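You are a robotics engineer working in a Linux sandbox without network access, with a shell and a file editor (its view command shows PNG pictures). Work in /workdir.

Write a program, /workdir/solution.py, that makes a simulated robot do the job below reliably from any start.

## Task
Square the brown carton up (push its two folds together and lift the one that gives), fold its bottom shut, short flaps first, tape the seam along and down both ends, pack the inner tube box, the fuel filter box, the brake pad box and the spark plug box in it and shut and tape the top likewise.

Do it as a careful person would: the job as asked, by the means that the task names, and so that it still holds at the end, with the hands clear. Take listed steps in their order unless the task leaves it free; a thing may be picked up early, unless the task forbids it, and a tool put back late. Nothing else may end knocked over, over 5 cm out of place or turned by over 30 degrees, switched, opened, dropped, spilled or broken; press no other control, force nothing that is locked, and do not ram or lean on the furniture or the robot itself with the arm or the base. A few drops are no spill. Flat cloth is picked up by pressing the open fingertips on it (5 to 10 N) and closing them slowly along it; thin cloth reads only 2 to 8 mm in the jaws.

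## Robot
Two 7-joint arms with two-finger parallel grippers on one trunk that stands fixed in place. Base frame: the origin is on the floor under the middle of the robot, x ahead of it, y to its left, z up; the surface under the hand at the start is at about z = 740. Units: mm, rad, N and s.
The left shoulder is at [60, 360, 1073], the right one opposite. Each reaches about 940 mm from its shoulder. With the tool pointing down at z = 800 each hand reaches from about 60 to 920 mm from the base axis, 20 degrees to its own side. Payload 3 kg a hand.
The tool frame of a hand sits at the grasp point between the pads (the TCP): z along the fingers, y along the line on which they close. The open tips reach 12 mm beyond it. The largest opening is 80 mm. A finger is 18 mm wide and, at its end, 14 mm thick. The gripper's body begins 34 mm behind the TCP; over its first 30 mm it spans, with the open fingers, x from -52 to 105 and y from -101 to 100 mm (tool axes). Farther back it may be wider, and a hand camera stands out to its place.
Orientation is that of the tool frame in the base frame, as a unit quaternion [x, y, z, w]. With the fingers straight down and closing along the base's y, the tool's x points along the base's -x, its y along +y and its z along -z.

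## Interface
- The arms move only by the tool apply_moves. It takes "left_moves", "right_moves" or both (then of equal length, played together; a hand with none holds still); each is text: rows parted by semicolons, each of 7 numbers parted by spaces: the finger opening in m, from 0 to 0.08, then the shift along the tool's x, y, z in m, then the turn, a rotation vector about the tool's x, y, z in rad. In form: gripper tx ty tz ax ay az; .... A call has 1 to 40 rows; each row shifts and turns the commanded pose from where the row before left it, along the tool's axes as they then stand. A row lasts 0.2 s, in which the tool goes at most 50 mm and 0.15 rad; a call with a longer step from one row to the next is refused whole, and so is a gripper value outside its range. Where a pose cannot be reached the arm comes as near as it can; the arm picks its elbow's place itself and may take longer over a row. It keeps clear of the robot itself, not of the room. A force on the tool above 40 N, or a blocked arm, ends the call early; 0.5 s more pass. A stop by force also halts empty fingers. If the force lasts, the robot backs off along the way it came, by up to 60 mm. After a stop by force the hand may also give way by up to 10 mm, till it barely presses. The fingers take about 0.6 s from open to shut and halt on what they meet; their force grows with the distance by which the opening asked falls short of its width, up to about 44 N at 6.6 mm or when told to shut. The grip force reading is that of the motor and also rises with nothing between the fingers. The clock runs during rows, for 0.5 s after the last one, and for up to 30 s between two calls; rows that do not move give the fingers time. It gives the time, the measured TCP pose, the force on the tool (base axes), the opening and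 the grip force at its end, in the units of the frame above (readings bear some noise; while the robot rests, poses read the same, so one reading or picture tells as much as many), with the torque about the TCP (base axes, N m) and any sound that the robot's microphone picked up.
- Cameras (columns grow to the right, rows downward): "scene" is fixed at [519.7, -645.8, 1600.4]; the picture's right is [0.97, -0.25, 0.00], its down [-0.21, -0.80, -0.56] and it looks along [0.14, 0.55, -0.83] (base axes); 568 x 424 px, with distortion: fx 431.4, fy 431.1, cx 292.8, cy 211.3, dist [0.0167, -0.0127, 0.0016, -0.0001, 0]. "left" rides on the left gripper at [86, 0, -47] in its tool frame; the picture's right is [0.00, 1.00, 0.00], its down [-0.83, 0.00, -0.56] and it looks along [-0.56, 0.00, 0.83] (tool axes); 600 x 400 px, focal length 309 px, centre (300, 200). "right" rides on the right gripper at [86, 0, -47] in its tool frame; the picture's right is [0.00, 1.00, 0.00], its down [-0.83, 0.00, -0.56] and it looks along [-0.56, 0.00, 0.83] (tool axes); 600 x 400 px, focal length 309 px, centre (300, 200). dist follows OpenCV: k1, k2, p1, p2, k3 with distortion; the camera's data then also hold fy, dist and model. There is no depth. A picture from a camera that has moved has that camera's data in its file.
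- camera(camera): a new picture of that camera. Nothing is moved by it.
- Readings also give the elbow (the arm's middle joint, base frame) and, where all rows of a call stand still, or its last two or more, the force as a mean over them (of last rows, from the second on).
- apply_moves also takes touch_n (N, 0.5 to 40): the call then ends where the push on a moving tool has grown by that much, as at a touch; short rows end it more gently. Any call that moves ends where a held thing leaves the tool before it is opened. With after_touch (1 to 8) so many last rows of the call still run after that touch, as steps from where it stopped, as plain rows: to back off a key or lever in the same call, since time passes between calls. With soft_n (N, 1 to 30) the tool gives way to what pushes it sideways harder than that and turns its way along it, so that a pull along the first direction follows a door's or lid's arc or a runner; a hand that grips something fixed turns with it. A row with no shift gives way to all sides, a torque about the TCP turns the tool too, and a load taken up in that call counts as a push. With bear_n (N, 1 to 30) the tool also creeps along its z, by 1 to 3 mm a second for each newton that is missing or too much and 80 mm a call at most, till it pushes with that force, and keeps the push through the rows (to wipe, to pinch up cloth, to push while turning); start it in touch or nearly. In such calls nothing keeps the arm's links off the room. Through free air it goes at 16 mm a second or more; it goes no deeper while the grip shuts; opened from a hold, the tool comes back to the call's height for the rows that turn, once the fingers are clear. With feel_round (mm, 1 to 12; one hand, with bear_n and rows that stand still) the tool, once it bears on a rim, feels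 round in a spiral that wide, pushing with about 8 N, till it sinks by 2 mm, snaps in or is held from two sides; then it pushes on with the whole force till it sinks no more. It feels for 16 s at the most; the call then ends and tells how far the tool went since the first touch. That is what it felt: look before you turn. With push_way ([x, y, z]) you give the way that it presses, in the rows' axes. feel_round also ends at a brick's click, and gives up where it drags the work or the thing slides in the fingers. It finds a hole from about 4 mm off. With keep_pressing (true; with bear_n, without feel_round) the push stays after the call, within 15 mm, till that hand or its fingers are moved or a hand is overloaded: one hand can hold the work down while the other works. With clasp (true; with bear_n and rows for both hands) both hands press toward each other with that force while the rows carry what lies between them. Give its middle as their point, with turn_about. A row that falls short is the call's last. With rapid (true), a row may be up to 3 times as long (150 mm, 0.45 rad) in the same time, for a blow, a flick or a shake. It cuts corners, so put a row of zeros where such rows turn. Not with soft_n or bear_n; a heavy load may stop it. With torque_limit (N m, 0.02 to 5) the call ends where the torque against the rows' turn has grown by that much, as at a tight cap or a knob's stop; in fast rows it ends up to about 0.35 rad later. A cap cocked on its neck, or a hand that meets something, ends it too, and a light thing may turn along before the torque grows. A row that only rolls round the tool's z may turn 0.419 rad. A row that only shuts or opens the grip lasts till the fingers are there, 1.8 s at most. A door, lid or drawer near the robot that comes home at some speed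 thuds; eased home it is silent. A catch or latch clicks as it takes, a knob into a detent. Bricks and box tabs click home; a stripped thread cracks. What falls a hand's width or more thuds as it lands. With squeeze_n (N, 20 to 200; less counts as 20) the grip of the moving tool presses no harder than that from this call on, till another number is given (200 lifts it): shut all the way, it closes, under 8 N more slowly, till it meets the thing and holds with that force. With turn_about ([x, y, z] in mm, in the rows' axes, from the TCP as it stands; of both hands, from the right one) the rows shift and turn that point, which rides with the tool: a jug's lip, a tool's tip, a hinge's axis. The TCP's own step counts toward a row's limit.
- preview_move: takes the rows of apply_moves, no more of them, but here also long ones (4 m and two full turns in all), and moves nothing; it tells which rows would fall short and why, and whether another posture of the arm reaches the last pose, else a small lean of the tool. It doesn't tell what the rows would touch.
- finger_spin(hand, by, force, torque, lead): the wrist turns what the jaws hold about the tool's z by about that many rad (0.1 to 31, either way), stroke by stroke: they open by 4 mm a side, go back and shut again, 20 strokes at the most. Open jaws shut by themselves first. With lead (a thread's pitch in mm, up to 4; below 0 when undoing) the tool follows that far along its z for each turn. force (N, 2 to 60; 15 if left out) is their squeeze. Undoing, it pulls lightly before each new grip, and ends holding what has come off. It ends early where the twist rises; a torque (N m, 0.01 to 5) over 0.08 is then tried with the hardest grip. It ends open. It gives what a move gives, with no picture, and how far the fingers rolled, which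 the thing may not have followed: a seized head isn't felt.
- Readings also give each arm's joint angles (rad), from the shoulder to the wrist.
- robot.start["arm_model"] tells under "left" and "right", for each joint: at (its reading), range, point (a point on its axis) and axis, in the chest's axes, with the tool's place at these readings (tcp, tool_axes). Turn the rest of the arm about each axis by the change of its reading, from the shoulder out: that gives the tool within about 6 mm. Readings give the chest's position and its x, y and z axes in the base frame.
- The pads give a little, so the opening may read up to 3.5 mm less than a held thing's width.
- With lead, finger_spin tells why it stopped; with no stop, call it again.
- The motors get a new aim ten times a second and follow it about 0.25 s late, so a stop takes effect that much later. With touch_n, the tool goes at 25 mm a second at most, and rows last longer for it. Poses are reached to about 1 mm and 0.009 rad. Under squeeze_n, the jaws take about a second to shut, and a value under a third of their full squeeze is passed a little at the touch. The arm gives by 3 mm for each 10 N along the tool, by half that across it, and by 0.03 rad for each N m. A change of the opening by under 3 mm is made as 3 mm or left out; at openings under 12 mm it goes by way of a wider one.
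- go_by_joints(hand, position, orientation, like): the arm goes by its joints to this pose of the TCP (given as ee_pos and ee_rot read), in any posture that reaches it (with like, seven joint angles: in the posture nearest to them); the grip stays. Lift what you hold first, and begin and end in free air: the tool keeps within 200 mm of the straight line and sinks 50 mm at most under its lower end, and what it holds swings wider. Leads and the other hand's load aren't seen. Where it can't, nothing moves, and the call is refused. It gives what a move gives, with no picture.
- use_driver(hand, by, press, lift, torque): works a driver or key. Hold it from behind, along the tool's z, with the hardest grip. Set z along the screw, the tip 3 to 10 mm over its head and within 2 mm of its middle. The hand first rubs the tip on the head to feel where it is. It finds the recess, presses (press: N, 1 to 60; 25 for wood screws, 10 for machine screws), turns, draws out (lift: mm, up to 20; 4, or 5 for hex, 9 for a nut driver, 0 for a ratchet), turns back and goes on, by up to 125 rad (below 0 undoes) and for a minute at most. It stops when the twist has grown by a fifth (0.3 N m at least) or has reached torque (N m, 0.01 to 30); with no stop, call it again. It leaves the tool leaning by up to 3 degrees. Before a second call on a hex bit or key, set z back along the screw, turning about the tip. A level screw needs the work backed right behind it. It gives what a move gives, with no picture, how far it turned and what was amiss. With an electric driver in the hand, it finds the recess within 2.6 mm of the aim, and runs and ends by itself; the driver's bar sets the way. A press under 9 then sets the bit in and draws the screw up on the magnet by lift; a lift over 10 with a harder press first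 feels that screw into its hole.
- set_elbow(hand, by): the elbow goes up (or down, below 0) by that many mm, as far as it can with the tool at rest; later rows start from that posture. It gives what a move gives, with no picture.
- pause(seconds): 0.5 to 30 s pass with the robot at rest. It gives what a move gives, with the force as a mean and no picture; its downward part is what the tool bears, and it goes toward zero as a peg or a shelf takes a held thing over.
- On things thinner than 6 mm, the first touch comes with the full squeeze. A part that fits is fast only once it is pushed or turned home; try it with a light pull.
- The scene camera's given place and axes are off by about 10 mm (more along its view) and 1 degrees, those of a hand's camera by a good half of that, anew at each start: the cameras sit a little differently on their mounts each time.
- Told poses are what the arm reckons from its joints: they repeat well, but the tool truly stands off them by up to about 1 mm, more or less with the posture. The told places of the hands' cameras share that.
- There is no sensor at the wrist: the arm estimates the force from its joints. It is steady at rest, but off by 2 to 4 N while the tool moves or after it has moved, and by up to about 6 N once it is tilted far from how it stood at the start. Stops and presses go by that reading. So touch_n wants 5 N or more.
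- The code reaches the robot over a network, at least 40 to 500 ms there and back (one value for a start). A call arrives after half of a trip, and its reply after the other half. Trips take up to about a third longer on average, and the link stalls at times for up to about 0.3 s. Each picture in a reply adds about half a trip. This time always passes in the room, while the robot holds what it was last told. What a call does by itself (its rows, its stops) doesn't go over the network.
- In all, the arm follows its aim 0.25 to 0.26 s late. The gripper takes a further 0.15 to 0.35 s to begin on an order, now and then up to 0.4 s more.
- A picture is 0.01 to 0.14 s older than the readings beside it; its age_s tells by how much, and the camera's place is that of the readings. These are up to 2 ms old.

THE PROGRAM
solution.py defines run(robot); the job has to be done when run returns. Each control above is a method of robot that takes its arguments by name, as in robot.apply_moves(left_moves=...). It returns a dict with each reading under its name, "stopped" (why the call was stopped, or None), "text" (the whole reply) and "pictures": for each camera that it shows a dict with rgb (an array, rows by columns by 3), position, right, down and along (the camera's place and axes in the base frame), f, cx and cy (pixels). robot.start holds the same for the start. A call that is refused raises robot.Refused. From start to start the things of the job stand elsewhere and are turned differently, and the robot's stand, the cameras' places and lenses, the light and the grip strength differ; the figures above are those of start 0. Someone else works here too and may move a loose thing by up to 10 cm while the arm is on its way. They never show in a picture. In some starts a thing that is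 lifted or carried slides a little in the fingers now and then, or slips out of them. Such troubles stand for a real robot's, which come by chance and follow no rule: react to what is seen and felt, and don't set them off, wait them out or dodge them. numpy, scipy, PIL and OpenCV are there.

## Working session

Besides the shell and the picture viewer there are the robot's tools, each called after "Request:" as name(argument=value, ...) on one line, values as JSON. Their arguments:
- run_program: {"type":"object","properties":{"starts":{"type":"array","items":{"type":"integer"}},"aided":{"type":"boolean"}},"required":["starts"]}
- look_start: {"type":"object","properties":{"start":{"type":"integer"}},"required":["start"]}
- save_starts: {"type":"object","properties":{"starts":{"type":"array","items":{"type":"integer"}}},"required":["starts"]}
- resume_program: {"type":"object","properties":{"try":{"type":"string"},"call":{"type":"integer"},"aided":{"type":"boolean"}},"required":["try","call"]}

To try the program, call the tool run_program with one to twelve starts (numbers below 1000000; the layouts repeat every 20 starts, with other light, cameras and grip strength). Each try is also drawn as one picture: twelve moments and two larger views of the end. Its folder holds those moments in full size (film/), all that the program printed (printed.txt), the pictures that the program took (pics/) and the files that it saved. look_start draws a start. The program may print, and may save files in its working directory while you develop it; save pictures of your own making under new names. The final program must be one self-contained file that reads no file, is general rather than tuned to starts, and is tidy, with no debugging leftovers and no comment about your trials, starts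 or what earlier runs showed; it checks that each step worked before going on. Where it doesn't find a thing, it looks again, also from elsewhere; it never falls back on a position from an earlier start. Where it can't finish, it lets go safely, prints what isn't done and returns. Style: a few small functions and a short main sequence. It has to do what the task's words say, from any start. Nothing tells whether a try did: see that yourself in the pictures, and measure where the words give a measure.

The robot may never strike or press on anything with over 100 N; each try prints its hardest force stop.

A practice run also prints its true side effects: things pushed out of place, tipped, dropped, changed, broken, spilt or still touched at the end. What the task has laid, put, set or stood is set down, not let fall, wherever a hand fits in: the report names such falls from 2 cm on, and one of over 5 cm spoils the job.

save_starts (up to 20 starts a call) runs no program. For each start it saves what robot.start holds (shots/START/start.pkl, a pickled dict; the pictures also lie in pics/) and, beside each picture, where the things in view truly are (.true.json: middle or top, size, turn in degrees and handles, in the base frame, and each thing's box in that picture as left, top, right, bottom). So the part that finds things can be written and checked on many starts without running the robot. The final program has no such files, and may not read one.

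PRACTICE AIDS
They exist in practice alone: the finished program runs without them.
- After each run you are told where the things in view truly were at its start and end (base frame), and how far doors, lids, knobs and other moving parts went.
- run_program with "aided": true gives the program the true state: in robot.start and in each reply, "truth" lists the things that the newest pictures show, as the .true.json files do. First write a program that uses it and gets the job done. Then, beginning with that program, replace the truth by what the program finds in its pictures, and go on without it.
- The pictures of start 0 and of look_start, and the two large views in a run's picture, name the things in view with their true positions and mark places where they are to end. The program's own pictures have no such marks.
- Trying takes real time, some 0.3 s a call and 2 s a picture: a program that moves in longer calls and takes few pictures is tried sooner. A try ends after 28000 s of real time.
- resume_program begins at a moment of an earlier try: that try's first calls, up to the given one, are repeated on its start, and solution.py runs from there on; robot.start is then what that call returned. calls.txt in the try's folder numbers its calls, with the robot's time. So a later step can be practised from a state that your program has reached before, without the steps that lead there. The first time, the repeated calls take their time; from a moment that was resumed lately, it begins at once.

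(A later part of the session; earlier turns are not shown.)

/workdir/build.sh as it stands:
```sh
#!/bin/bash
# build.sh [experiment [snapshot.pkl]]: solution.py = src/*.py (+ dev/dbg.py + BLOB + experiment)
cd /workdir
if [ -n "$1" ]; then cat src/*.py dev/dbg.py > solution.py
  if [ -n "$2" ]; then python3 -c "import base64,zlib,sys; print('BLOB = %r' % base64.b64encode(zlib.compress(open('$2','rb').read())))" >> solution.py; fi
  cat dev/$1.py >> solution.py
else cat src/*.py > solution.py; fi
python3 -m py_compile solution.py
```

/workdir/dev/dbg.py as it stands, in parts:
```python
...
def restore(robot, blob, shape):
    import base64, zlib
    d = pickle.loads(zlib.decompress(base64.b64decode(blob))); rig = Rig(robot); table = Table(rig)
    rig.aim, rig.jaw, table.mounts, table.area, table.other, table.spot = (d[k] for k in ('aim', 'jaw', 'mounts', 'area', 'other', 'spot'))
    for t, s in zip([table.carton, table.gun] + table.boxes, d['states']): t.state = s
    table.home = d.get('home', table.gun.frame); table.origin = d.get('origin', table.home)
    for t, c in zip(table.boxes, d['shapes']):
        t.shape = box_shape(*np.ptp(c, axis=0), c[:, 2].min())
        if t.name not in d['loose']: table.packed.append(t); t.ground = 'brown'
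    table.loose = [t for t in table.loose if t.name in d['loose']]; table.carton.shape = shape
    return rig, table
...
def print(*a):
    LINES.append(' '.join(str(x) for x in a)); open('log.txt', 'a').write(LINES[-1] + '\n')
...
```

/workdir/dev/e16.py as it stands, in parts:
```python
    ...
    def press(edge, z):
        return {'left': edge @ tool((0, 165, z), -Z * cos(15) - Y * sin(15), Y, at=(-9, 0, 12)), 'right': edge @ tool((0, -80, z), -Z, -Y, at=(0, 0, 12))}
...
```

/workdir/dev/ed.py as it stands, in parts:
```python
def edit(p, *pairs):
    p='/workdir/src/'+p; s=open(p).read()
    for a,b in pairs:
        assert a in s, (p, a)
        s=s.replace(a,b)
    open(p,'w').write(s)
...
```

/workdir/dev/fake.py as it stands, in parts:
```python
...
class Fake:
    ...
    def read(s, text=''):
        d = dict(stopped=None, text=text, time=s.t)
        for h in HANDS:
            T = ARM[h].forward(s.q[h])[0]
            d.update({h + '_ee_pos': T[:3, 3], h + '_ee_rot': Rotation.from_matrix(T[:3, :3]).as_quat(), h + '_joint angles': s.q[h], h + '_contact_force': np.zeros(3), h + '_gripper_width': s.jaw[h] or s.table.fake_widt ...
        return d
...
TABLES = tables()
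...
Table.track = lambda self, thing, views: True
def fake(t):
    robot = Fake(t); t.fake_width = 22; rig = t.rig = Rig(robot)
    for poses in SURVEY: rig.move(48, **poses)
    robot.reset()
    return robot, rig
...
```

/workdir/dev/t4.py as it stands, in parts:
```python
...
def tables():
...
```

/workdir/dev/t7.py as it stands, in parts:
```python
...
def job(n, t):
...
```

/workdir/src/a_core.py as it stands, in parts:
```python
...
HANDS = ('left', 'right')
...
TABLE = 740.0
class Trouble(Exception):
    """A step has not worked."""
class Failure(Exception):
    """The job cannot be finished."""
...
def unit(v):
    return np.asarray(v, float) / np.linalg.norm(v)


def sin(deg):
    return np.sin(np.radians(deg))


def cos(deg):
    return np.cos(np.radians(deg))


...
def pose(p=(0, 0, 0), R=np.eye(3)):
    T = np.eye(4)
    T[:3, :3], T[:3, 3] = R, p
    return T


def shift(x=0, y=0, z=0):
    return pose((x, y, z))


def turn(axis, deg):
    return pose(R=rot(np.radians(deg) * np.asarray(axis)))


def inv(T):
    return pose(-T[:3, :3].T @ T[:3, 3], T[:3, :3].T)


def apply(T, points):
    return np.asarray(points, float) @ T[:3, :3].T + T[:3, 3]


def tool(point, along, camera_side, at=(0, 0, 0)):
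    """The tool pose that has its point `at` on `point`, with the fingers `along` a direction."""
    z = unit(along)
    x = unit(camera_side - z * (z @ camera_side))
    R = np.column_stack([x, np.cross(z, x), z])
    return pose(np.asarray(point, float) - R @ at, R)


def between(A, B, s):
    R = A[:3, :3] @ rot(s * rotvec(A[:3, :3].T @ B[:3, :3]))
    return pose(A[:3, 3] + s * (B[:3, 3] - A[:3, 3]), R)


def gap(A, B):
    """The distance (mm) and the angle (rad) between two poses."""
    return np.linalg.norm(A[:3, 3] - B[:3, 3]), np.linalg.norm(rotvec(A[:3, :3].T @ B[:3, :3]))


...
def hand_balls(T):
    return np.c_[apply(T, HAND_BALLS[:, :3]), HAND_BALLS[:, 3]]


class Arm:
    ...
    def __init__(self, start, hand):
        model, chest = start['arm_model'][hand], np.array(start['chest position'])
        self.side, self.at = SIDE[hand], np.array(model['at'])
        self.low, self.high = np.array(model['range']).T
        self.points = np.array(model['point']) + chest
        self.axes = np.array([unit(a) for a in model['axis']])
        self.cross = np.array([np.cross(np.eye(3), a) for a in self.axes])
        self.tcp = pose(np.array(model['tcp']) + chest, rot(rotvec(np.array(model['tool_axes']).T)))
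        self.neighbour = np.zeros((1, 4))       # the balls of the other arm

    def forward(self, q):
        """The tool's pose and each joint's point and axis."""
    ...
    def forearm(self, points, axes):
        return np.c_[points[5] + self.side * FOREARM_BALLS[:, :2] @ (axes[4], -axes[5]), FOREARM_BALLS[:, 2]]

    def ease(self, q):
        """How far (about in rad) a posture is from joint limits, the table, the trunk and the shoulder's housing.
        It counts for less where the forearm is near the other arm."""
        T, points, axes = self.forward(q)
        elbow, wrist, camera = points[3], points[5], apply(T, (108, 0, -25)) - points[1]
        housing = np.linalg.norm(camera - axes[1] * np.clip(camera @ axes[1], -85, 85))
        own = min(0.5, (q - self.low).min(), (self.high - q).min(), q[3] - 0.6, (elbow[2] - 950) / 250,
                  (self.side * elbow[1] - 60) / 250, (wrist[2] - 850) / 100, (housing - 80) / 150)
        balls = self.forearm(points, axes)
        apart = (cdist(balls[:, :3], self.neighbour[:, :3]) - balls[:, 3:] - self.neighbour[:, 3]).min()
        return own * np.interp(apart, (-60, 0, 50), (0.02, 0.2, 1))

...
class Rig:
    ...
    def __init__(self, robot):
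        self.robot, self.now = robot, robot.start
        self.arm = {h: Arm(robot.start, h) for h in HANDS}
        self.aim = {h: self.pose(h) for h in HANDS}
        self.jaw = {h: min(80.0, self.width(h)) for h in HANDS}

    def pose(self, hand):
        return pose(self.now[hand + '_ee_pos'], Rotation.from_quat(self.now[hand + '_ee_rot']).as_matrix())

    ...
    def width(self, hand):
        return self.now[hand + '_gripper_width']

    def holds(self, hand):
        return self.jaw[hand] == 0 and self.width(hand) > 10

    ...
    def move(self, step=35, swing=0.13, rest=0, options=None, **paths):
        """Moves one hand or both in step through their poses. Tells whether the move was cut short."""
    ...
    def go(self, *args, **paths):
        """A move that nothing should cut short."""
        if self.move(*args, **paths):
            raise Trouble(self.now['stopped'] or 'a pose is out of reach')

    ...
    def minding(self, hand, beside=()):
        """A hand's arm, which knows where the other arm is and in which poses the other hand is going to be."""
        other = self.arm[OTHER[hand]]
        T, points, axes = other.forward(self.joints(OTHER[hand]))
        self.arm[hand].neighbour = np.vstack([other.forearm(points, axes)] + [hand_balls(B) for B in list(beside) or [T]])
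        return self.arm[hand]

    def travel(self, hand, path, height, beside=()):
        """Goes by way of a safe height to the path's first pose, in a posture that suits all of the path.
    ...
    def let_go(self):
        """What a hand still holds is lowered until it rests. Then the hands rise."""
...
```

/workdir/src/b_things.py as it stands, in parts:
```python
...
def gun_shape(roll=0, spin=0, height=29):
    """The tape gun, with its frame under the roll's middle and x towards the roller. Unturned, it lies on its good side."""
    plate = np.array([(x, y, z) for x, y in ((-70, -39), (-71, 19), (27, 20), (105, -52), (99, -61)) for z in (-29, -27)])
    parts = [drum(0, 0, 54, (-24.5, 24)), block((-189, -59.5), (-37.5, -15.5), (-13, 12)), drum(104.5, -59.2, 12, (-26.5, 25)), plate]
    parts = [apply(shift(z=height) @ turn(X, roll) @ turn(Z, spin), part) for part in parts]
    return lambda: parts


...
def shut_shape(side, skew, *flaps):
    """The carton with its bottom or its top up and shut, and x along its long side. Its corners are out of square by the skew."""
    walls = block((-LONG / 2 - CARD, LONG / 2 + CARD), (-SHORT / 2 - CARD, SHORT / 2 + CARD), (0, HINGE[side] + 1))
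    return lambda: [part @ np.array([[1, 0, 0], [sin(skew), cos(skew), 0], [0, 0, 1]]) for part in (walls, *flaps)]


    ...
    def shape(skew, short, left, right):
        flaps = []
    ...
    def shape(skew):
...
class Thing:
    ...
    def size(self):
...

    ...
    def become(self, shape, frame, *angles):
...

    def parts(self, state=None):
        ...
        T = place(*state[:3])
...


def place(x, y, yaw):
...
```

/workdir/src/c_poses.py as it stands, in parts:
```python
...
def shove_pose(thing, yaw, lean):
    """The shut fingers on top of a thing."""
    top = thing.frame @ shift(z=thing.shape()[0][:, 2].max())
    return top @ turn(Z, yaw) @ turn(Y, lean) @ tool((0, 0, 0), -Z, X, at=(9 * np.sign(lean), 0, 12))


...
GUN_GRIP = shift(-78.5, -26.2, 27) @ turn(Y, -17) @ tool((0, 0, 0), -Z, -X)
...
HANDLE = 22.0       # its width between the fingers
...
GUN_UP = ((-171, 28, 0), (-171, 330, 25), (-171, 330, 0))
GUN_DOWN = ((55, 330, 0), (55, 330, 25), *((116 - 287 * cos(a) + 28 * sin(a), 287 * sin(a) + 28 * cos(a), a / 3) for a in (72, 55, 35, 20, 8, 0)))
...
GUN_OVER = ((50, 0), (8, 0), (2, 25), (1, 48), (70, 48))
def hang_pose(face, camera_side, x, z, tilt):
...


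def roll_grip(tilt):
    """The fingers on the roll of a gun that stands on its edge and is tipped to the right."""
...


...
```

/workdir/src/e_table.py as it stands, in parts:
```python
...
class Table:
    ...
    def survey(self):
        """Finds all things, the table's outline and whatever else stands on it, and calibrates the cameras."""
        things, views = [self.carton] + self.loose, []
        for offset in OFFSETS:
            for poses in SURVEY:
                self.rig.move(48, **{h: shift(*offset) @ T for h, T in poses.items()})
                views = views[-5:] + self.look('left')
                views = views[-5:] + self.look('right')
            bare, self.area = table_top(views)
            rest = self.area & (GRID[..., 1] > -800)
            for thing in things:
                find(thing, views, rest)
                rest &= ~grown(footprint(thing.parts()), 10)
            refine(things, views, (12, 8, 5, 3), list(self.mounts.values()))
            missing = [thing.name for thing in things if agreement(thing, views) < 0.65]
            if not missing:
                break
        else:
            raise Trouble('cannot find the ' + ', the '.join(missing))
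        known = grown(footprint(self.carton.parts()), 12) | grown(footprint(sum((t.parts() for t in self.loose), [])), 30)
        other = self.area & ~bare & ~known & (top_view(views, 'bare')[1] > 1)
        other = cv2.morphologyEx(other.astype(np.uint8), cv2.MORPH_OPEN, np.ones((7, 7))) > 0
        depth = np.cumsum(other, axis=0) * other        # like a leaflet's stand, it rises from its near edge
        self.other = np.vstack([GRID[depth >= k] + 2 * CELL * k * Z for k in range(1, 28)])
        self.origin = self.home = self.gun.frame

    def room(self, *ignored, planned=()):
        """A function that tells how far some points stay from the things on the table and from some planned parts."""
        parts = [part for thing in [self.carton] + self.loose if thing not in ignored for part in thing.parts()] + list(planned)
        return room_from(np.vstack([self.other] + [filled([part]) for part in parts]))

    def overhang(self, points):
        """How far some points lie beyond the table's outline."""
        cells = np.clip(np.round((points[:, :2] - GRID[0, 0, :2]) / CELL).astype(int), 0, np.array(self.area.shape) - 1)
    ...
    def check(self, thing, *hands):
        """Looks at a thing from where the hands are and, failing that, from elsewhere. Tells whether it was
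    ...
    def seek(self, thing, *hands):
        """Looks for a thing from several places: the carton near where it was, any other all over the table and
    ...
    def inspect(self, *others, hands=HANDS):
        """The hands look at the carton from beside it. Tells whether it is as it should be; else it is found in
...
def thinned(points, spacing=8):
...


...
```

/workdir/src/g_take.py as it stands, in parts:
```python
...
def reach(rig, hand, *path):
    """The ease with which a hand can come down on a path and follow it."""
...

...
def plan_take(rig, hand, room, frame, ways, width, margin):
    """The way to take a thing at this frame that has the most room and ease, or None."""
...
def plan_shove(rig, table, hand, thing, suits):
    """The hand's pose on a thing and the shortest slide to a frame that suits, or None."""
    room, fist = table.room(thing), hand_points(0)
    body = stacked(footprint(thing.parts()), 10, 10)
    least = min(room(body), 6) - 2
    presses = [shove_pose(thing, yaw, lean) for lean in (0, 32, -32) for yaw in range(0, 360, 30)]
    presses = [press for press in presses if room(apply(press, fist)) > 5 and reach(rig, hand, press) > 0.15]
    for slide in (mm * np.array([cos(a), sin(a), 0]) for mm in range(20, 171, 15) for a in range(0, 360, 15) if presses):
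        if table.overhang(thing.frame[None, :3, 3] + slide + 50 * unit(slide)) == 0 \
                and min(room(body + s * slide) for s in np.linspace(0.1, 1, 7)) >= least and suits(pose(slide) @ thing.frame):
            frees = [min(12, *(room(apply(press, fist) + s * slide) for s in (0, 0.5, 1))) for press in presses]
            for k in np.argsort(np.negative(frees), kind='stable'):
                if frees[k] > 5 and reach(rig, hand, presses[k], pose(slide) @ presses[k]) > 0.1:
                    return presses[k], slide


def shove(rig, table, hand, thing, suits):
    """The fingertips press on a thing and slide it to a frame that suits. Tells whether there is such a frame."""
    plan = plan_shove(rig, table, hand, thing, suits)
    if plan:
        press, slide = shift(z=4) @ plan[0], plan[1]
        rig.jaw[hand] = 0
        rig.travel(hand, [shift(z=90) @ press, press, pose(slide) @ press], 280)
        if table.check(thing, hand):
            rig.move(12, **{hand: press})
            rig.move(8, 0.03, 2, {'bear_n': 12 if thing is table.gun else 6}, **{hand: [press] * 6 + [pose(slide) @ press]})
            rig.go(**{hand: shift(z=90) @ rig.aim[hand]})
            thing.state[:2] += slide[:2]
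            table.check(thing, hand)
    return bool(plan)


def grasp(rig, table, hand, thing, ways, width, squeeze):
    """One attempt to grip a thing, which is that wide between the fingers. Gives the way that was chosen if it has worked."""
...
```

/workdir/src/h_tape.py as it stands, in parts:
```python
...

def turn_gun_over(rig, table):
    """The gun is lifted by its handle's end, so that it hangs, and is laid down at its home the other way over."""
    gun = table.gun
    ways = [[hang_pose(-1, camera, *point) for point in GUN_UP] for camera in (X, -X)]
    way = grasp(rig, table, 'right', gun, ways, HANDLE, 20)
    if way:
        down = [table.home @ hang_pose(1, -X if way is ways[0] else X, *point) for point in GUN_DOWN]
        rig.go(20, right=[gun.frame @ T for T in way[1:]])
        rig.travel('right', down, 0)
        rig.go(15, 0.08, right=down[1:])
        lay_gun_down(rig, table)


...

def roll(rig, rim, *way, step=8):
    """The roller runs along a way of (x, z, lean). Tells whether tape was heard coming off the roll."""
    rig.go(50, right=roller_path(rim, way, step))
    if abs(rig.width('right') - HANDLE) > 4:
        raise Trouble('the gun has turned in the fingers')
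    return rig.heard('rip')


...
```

Request:
resume_program(try="101_start205", call=108)

```text
start 205: the program ran to its end; ended at 222 s after 2 calls; force stops 1, the hardest at 66 N; side effects: pc carton back bottom is still touched; pc carton front bottom is still touched; pc gun is still touched; picture: runs/104_start205/film.png
truly, at the start (base frame, mm): brown carton middle [517.0, -75.0, 742.0], turned -78.0 degrees; inner tube box middle [607.0, 112.0, 762.0], turned -155.0 degrees; brown carton inside top [469.0, -85.0, 818.0], turned -78.0 degrees; fuel filter box middle [492.0, 211.0, 760.0], turned 97.0 degrees; brake pad box middle [426.0, 116.0, 751.0], turned -5.0 degrees; spark plug box middle [665.0, 220.0, 753.0], turned -109.0 degrees; brown carton back wall middle [548.0, -222.0, 751.0], turned to 178.0 degrees (shut 90.0, open 0.0); brown carton back top flap middle [639.0, -203.0, 751.0], turned to 0.0 degrees (shut 90.0, open 0.0); brown carton right wall middle [554.0, -251.0, 744.0], turned to 2.0 degrees (shut 90.0, open 0.0); brown carton right top flap middle [642.0, -233.0, 744.0], turned to -0.0 degrees (shut 90.0, open 0.0); brown carton back bottom flap middle [456.0, -241.0, 751.0], turned to 0.0 degrees (shut 90.0, open 0.0); brown carton left wall middle [511.0, -45.0, 748.0], turned to 2.0 degrees (shut 90.0, open 0.0); brown carton front top flap middle [609.0, -56.0, 742.0], turned to 0.0 degrees (shut 90.0, open 0.0); brown carton right bottom flap middle [466.0, -269.0, 744.0], turned to -0.0 degrees (shut 90.0, open 0.0); brown carton left top flap middle [599.0, -27.0, 748.0], turned to 0.0 degrees (shut 90.0, open 0.0); brown carton front bottom flap middle [425.0, -94.0, 742.0], turned to 0.0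 degrees (shut 90.0, open 0.0)
truly, at the end (base frame, mm): brown carton middle [523.0, -132.0, 872.0], turned -150.0 degrees; inner tube box middle [607.0, 112.0, 762.0], turned -155.0 degrees; brown carton inside top [562.0, -198.0, 921.0], turned -150.0 degrees; brake pad box middle [426.0, 116.0, 751.0], turned -5.0 degrees; spark plug box middle [665.0, 220.0, 753.0], turned -109.0 degrees; brown carton right bottom flap middle [500.0, -236.0, 924.0], turned to 89.6 degrees (shut 90.0, open 0.0); blue tape gun middle [695.0, -109.0, 1085.0], turned 14.0 degrees; brown carton back bottom flap middle [576.0, -234.0, 931.0], turned to 85.1 degrees (shut 90.0, open 0.0); brown carton front bottom flap middle [542.0, -164.0, 931.0], turned to 84.2 degrees (shut 90.0, open 0.0); brown carton right wall middle [467.0, -254.0, 871.0], turned to 87.4 degrees (shut 90.0, open 0.0); brown carton back wall middle [595.0, -267.0, 872.0], turned to 92.6 degrees (shut 90.0, open 0.0); brown carton left bottom flap middle [617.0, -163.0, 924.0], turned to 89.6 degrees (shut 90.0, open 0.0); brown carton right top flap middle [467.0, -253.0, 782.0], turned to 0.0 degrees (shut 90.0, open 0.0); brown carton back top flap middle [595.0, -267.0, 778.0], turned to 0.8 degrees (shut 90.0, open 0.0); leaflet middle [876.0, -151.0, 873.0], turned -76.0 degrees
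truly, parts that move: brown carton back wall turns from 90 (shut) to 0 (open) degrees: 178 at the start, 67.3 to 178 on the way, 92.6 at the end; brown carton back top flap turns from 90 (shut) to 0 (open) degrees: 0 at the start, -0.1 to 1.8 on the way, 0.8 at the end; brown carton right wall turns from 90 (shut) to 0 (open) degrees: 2 at the start, 2 to 112.7 on the way, 87.4 at the end; brown carton right top flap turns from 90 (shut) to 0 (open) degrees: -0 at the start, -0 to -0 on the way, 0 at the end; brown carton back bottom flap turns from 90 (shut) to 0 (open) degrees: 0 at the start, -55 to 90.3 on the way, 85.1 at the end; brown carton left wall turns from 90 (shut) to 0 (open) degrees: 2 at the start, 2 to 112.7 on the way, 87.4 at the end; brown carton front top flap turns from 90 (shut) to 0 (open) degrees: 0 at the start, -0.4 to 2.8 on the way, 0.7 at the end; brown carton right bottom flap turns from 90 (shut) to 0 (open) degrees: -0 at the start, -0 to 90 on the way, 89.6 at the end
left [0.39, 0.72, 0.72, 1.61, -1.05, 0.87, 1.39] tcp [ 505.1 -227.2  944.8] z [0.41, -0.08, -0.91] x [-0.89, 0.17, -0.42] elbow [ 276.1  212.4 1268.9] wrist [ 422.6 -122.6 1125.5] ease 0.50 [-3.  -1.6  8.4] 79.6
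right [0.52, 0.79, -0.72, 1.26, 1.5, 2.13, 0.87] tcp [ 677.3 -116.9 1096. ] z [-0.49, 0.82, -0.29] x [-0.24, 0.2, 0.95] elbow [ 320.6 -274.4 1250.4] wrist [ 709.  -311.4 1204.4] ease 0.50 [ 3.9  1.6 -3.7] 22.1
wf41 stopped in row 22 (left hand): the force on the tool passed its limit at 66 N (the readings are from after the stop) (hand on the other arm); the commanded pose is now the measured one
```

```bash
cd /workdir
cat > dev/t11.py <<'E'
exec(open('/workdir/dev/fake.py').read())
t = TABLES[8]; robot, rig = fake(t)
for lean in (32, 45, 55, 65, 75):
    out = []
    for r in range(800, 930, 15):
        d = unit((841, -280, 0)); p = np.array([60, 360, TABLE + 30]) + r * d
        best = -1
        for sign in (1, -1):
            cam = sign * d
            T = tool(p, d * sin(lean) - Z * cos(lean), cam, at=(-9 * sign, 0, 12))
            e = reach(rig, 'left', T); best = max(best, e)
        out.append('%.2f' % max(0, best))
    print(lean, out)
E
timeout 500 python3 dev/t11.py; ls runs/101_start208/pics | tail -12 | tr '\n' ' '
```

```text
32 ['0.50', '0.50', '0.50', '0.50', '0.38', '0.19', '0.00', '0.00', '0.00']
45 ['0.47', '0.50', '0.48', '0.41', '0.35', '0.28', '0.19', '0.00', '0.00']
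55 ['0.36', '0.36', '0.36', '0.18', '0.24', '0.17', '0.00', '0.00', '0.00']
65 ['0.00', '0.00', '0.00', '0.01', '0.07', '0.05', '0.00', '0.00', '0.00']
75 ['0.00', '0.00', '0.00', '0.00', '0.00', '0.00', '0.00', '0.00', '0.00']
204_left.json 204_left.png 205_right.json 205_right.png 217_left.json 217_left.png 218_right.json 218_right.png 221_left.json 221_left.png 227_left.json 227_left.png 
```

View /workdir/runs/101_start208/film/11_415s.png

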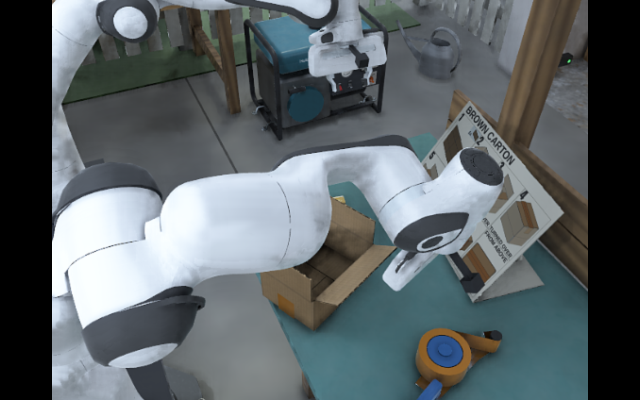

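```bash
cd /workdir; python3 - <<'E'
exec(open('/workdir/dev/ed.py').read())
edit('a_core.py',
("""        self.neighbour = np.zeros((1, 4))       # the balls of the other arm
""", """        self.neighbour = np.zeros((1, 4))       # the balls of the other arm and of tall things
"""),
("It counts for less where the forearm is near the other arm.", "It counts for less where the forearm is near its neighbours."),
("""        self.jaw = {h: min(80.0, self.width(h)) for h in HANDS}
""", """        self.jaw = {h: min(80.0, self.width(h)) for h in HANDS}
        self.scenery = lambda: np.zeros((0, 4))     # gives balls that cover the tall things
"""),
('''        """A hand's arm, which knows where the other arm is and in which poses the other hand is going to be."""''',
 '''        """A hand's arm, which knows where the tall things and the other arm are and in which poses the other hand is going to be."""'''),
("np.vstack([other.forearm(points, axes)] + [hand_balls(B) for B in list(beside) or [T]])", "np.vstack([self.scenery(), other.forearm(points, axes)] + [hand_balls(B) for B in (T, *beside)])"))
edit('c_poses.py',
('''    """The shut fingers on top of a thing."""
    top = thing.frame @ shift(z=thing.shape()[0][:, 2].max())
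''', '''    """The shut fingers on top of a thing. If they lean, they touch it on the side from which they come."""
    top = thing.frame @ shift(*0.3 * np.sign(lean) * thing.size[:2] * (cos(yaw), sin(yaw)), thing.shape()[0][:, 2].max())
'''))
edit('e_table.py',
("""        self.origin = self.home = self.gun.frame

""", """        self.origin = self.home = self.gun.frame
        self.rig.scenery = self.tall_balls

    def tall_balls(self):
        points = np.vstack([(part[:, None] + part).reshape(-1, 3) / 2 for part in self.carton.parts()] + [self.other[::11]])
        points = thinned(points[points[:, 2] > TABLE + 100], 40)
        return np.c_[points, np.full(len(points), 12)]

"""))
edit('g_take.py',
("""    presses = [shove_pose(thing, yaw, lean) for lean in (0, 32, -32) for yaw in range(0, 360, 30)]
""", """    x, y, _ = apply(inv(thing.frame), rig.arm[hand].points[1])
    presses = [shove_pose(thing, np.degrees(np.arctan2(y, x)) + yaw, lean) for lean in (0, 32, -32, -45) for yaw in range(0, 360, 30)]
"""),
("""            rig.move(8, 0.03, 2, {'bear_n': 12 if thing is table.gun else 6}, **{hand: [press] * 6 + [pose(slide) @ press]})
""", """            downward = {'bear_n': 12 if thing is table.gun else 6, 'push_way': (-press[2, :3]).tolist()}
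            rig.move(8, 0.03, 2, downward, **{hand: [press] * 6 + [pose(slide) @ press]})
"""))
between('h_tape.py', 'def turn_gun_over', 'def roll(', '''def near_home(rig, table, way):
    """A place at the gun's home or near it at which the right hand can follow a way."""
    spots = [table.home @ turn(Z, yaw) @ shift(x) for yaw in (0, -30) for x in (0, -60, -120, -180)]
    return max(spots, key=lambda spot: min(0.15, reach(rig, 'right', *(spot @ T for T in way))))


def turn_gun_over(rig, table):
    """The gun is lifted by its handle's end, so that it hangs, and is laid down near its home the other way over."""
    gun = table.gun
    ways = [[hang_pose(-1, camera, *point) for point in GUN_UP] for camera in (X, -X)]
    way = grasp(rig, table, 'right', gun, ways, HANDLE, 20)
    if way:
        down = [hang_pose(1, -X if way is ways[0] else X, *point) for point in GUN_DOWN]
        spot = near_home(rig, table, down)
        rig.go(20, right=[gun.frame @ T for T in way[1:]])
        rig.travel('right', [spot @ T for T in down], 0)
        rig.go(15, 0.08, right=[spot @ T for T in down[1:]])
        leave_gun(rig, table, spot)


def lay_gun_flat(rig, table):
    """The gun stands on its edge. It is carried by its roll to a place near its home and is tipped over there."""
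    way = [shift(0, 70, z) @ roll_grip(tilt) for z, tilt in GUN_OVER]
    over = [near_home(rig, table, way)] @ np.array(way)
    if grasp(rig, table, 'right', table.gun, [[roll_grip(0)]], 50, 200):
        rig.travel('right', list(over), 330)
        rig.go(12, 0.08, right=over[1:-1])
        rig.grip(right=80)
        rig.go(12, right=over[-1])
        table.seek(table.gun, *HANDS)


def leave_gun(rig, table, spot):
    rig.grip(right=60)
    rig.move(right=shift(z=100) @ rig.aim['right'])
    table.gun.become(table.gun.sides[0], spot)
    table.check(table.gun, 'right')


def take_gun(rig, table):
    gun = table.gun
    for _ in range(6):
        if gun.shape in gun.sides[2:]:
            lay_gun_flat(rig, table)
        elif gun.shape is gun.sides[1]:
            turn_gun_over(rig, table)
        elif grasp(rig, table, 'right', gun, [[GUN_GRIP]], HANDLE, 200):
            return rig.go(15, right=shift(z=80) @ rig.aim['right'])
    raise Trouble('cannot pick the tape gun up')


def put_gun_down(rig, table):
    grip = table.home @ GUN_GRIP
    rig.travel('right', [shift(z=90) @ grip, grip], 300)
    rig.go(right=shift(z=40) @ grip)
    rig.move(6, options={'touch_n': 10}, right=shift(z=1) @ grip)
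    leave_gun(rig, table, table.home)


def bring_gun_home(rig, table, last):
    """The gun is laid back where it was taken from or, the last time, where it lay at first if there is room. If it has
    left the fingers, it is first found and picked up."""
    room, body = table.room(table.gun), apply(table.origin, np.vstack(gun_shape()()))
    if last and room(body) > 12 and plan_take(rig, 'right', room, table.origin, [[GUN_GRIP]], HANDLE, 12):
        table.home = table.origin
    gun, carried, lost = table.gun, rig.holds('right'), not rig.holds('right')
    for _ in range(8):
        try:
            if lost:
                rig.let_go()
                rig.jaw['right'] = 60
                table.seek(gun, *HANDS)
            if not carried:
                mm, rad = gap(gun.frame, table.home)
                if gun.shape is gun.sides[0] and mm < 25 and rad < 0.2:
                    return
                take_gun(rig, table)
            carried = True
            put_gun_down(rig, table)
            carried = lost = False
        except Trouble as why:
            print('The tape gun: %s.' % why)
            carried = carried and rig.holds('right')
            lost = not carried
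    raise Failure('cannot put the tape gun back')


''')
E
sed -i 's/^def fake(t):/def fake(t):\n    t.rig = None/; s/    robot = Fake(t); t.fake_width = 22; rig = t.rig = Rig(robot)/    robot = Fake(t); t.fake_width = 22; rig = t.rig = Rig(robot); rig.scenery = t.tall_balls/' dev/fake.py
sed -i "s/table.carton.shape = shape$/table.carton.shape = shape; rig.scenery = table.tall_balls/" dev/dbg.py; grep -n "tall_balls" dev/*.py | cut -c1-60; cat dev/t4.py | head -30; bash dev/all.sh
```

```text
dev/dbg.py:54:    table.loose = [t for t in table.loose if t
dev/fake.py:61:    robot = Fake(t); t.fake_width = 22; rig =
__name__ = 'x'; exec(open('/workdir/dev/t1.py').read())
import os
class FakeRig:
    def __init__(s, pics): s.pics = list(pics); s.robot = s; s.arm = ARM
    def move(s, *a, **k): pass
    def camera(s, camera): return {'pictures': {camera: s.pics.pop(0)}}
    def joints(s, h): return Q0[h]
def tables():
    out = {}
    for f in sorted(glob.glob('/workdir/runs/0[56][50]_*/survey.pkl')):
        n = int(f.split('start')[1][:2]) - 20; c = '/workdir/dev/table%d.pkl' % n
        t = Table(FakeRig(pickle.load(open(f, 'rb'))['pics']))
        if os.path.exists(c):
            st, t.area, t.other = pickle.load(open(c, 'rb'))
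            for th, s in zip([t.carton] + t.loose, st): th.state = s
        else:
            t.survey(); pickle.dump(([th.state for th in [t.carton] + t.loose], t.area, t.other), open(c, 'wb'))
        out[n] = t; t.origin = t.home = t.gun.frame
    return out
def sketch(t, extra=(), scale=1.4):
    im = np.zeros((*GRID.shape[:2], 3), np.uint8); im[t.area] = (70, 60, 20)
    def pts(P, col):
        c = np.clip(np.round((P[:, :2] - GRID[0, 0, :2]) / CELL).astype(int), 0, np.array(t.area.shape) - 1); im[tuple(c.T)] = col
    pts(t.other, (255, 255, 255)); im[footprint(t.carton.parts())] = (60, 100, 140)
    for P, col in extra: pts(P, col)
    for th, col in zip(t.loose, ((0, 128, 255), (255, 80, 0), (0, 200, 0), (0, 0, 255), (0, 255, 255))): im[footprint(th.parts())] = col
    return cv2.resize(im[::-1, ::-1][20:190, 30:270], None, fx=scale, fy=scale, interpolation=cv2.INTER_NEAREST)

L 0;shove spark [47 82];spot [ 550 -201] 4s;
L 1;spot [ 550 -201] 1s;
L 2;shove tape [ 0 -50];spot [ 550 -201] 3s;
L 3;shove tape [ 9 -33];shove inner [20 0];shove fuel [62 16];shove brake [56 56];spot [ 550 -201] 12s;drag [-15. 0. 0.];
L 4;shove spark [-25 43];shove brake [20 0];spot [ 550 -201] 5s;
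L 5;shove tape [-25 -43];spot [ 550 -201] 3s;drag [ 15. -15. 0.];
L 6;shove brake [12 48];spot [ 590 -163] 3s;
L 7;spot [ 550 -201] 1s;
L 8;spot [ 550 -201] 1s;drag [-15. 15. 0.];
L 9;shove spark [82 47];shove inner [106 28];spot [ 550 -201] 5s;drag [-30. 0. 0.];
L 10;shove inner [ 91 -24];spot [ 550 -201] 4s;
L 11;shove tape [ 9 -33];shove brake [-9 33];shove inner [56 56];shove spark [ 70 121];spot [ 550 -201] 12s;drag [-15. 15. 0.];!! pack_box brake pad box t=531 ease (0.03, 'l194') near (25, 'hand', 'fore', 197) room (25, 'l189') hops 1;
L 12;spot [ 550 -201] 1s;
L 13;shove tape [ 17 -30];spot [ 550 -201] 7s;drag [ 0. 15. 0.];
L 14;shove inner [56 32];shove fuel [ 9 33];carry spark [510 100 85];spot [ 580 -173] 13s;
L 15;spot [ 530 -218] 1s;drag [15. 0. 0.];!! pack_box brake pad box t=471 ease (0.01, 'l175') near (35, 'hand', 'fore', 178) room (25, 'l170') hops 1;
L 16;shove inner [14 14];shove spark [-10 17];carry spark [451 -77 -86];shove spark [-20 77];spot [ 550 -201] 13s;
L 17;spot [ 550 -201] 1s;drag [-15. 0. 0.];!! pack_box brake pad box t=474 ease (0.03, 'l171') near (68, 'hand', 'fore', 176) room (25, 'l171') hops 1;
L 18;shove inner [ 0 95];shove spark [149 40];shove inner [10 17];spot [ 550 -201] 8s;drag [-30. 15. -0.];
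L 19;spot [ 550 -201] 1s;
```

```bash
cd /workdir; cat > dev/t12.py <<'E'
import sys; sys.argv = ['', 'q']
exec(open('/workdir/dev/t7.py').read())
for n, t in TABLES.items():
    robot, rig = fake(t); t.carton.become(shut_shape('bottom', 0), place(550, -201, 25))
    out = []
    for way in ([hang_pose(1, X, *p) for p in GUN_DOWN], [hang_pose(1, -X, *p) for p in GUN_DOWN], [shift(0, 70, z) @ roll_grip(tilt) for z, tilt in GUN_OVER]):
        s = near_home(rig, t, way); out.append('%.2f@%d,%d' % (reach(rig, 'right', *(s @ T for T in way)), *(s[:2, 3] - t.home[:2, 3])))
    print(n, *out, end=' | ')
print()
TABLES = tables()
note = Fake.note
def note2(s, hands):
    note(s, hands)
    for h in hands:
        a = ARM[h]; q = s.q[h]
        if a.ease(q) < 0.04:
            T, P, A = a.forward(q); import inspect
            print(s.calls, [f.function for f in inspect.stack()[2:7]], q.round(2).tolist(), T[:3, 3].astype(int), P[3].astype(int), P[5].astype(int), (q - a.low).min().round(2), (a.high - q).min().round(2))
Fake.note = note2
job(15, TABLES[15]); job(17, TABLES[17])
E
timeout 500 python3 dev/t12.py | cut -c1-1200
```

```text
0 0.45@0,0 0.50@0,0 0.50@0,0 | 1 0.27@0,0 0.50@0,0 0.36@0,0 | 2 0.34@0,0 0.24@0,0 0.50@0,0 | 3 0.39@0,0 0.45@0,0 0.41@0,0 | 4 0.22@-59,6 0.22@-59,6 0.50@-59,6 | 5 0.32@0,0 0.21@0,0 0.50@0,0 | 6 0.50@-57,16 0.43@-57,16 0.50@0,0 | 7 0.50@0,0 0.44@0,0 0.50@0,0 | 8 0.32@0,0 0.50@0,0 0.43@0,0 | 9 0.50@-58,13 0.50@-58,13 0.49@0,0 | 10 0.45@0,0 0.50@0,0 0.50@0,0 | 11 0.22@0,0 0.50@0,0 0.46@-55,-22 | 12 0.25@0,0 0.50@0,0 0.19@0,0 | 13 0.50@0,0 0.50@0,0 0.50@0,0 | 14 0.23@-105,-56 0.48@-105,-56 0.33@-59,1 | 15 0.29@0,0 0.36@0,0 0.45@0,0 | 16 0.45@0,0 0.50@0,0 0.47@0,0 | 17 0.20@0,0 0.50@0,0 0.45@-50,-31 | 18 0.47@0,0 0.50@0,0 0.50@0,0 | 19 0.38@0,0 0.27@0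,0 0.50@0,0 | 
layout 15
spot [ 530 -218] 2s
     drag [15.  0.  0.]
174 ['move', 'go', 'travel', 'pack_box', 'attempts'] [-1.73, -1.07, 2.35, 1.16, 0.74, 1.19, -2.13] [ 511 -251  881] [ 166   68 1174] [ 440 -199 1088] 0.66 0.52
175 ['move', 'pack_box', 'attempts', 'step', 'job'] [-1.73, -1.09, 2.36, 1.16, 0.75, 1.17, -2.13] [ 511 -251  866] [ 167   66 1167] [ 440 -199 1073] 0.64 0.51
175 ['move', 'pack_box', 'attempts', 'step', 'job'] [-1.74, -1.11, 2.36, 1.16, 0.76, 1.15, -2.14] [ 511 -251  851] [ 168   64 1160] [ 439 -200 1058] 0.62 0.5
175 ['move', 'pack_box', 'attempts', 'step', 'job'] [-1.74, -1.13, 2.38, 1.16, 0.77, 1.13, -2.14] [ 511 -251  836] [ 169   62 1152] [ 439 -200 1043] 0.59 0.49
175 ['move', 'pack_box', 'attempts', 'step', 'job'] [-1.75, -1.16, 2.39, 1.15, 0.78, 1.11, -2.14] [ 511 -251  821] [ 171   61 1145] [ 439 -200 1028] 0.57 0.48
176 ['move', 'grip', 'pack_box', 'attempts', 'step'] [-1.75, -1.16, 2.39, 1.15, 0.78, 1.11, -2.14] [ 511 -251  821] [ 171   61 1145] [ 439 -200 1028] 0.57 0.48
  !! pack_box brake pad box     t=471 ease (0.01, 'l175') near (35, 'hand', 'fore', 178) room (25, 'l170') hops 1
layout 17
spot [ 550 -201] 1s
     drag [-15.   0.   0.]
171 ['move', 'go', 'travel', 'grasp', 'pack_box'] [-1.03, 0.53, 1.57, 2.27, -0.65, 0.98, -3.62] [513 123 980] [ 212  453 1345] [ 462  194 1186] 0.03 0.77
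175 ['move', 'travel', 'pack_box', 'attempts', 'step'] [-0.88, 0.49, 1.37, 2.3, -0.66, 0.85, -3.62] [513 123 933] [ 225  432 1344] [ 461  194 1140] 0.03 0.73
175 ['move', 'travel', 'pack_box', 'attempts', 'step'] [-1.11, 0.55, 1.7, 2.23, -0.63, 1.08, -3.62] [ 513  123 1020] [ 202  464 1347] [ 461  194 1227] 0.03 0.81
  !! pack_box brake pad box     t=474 ease (0.03, 'l171') near (68, 'hand', 'fore', 176) room (25, 'l171') hops 1
```

```bash
cd /workdir; ./build.sh full
```

```text
(no output)
```

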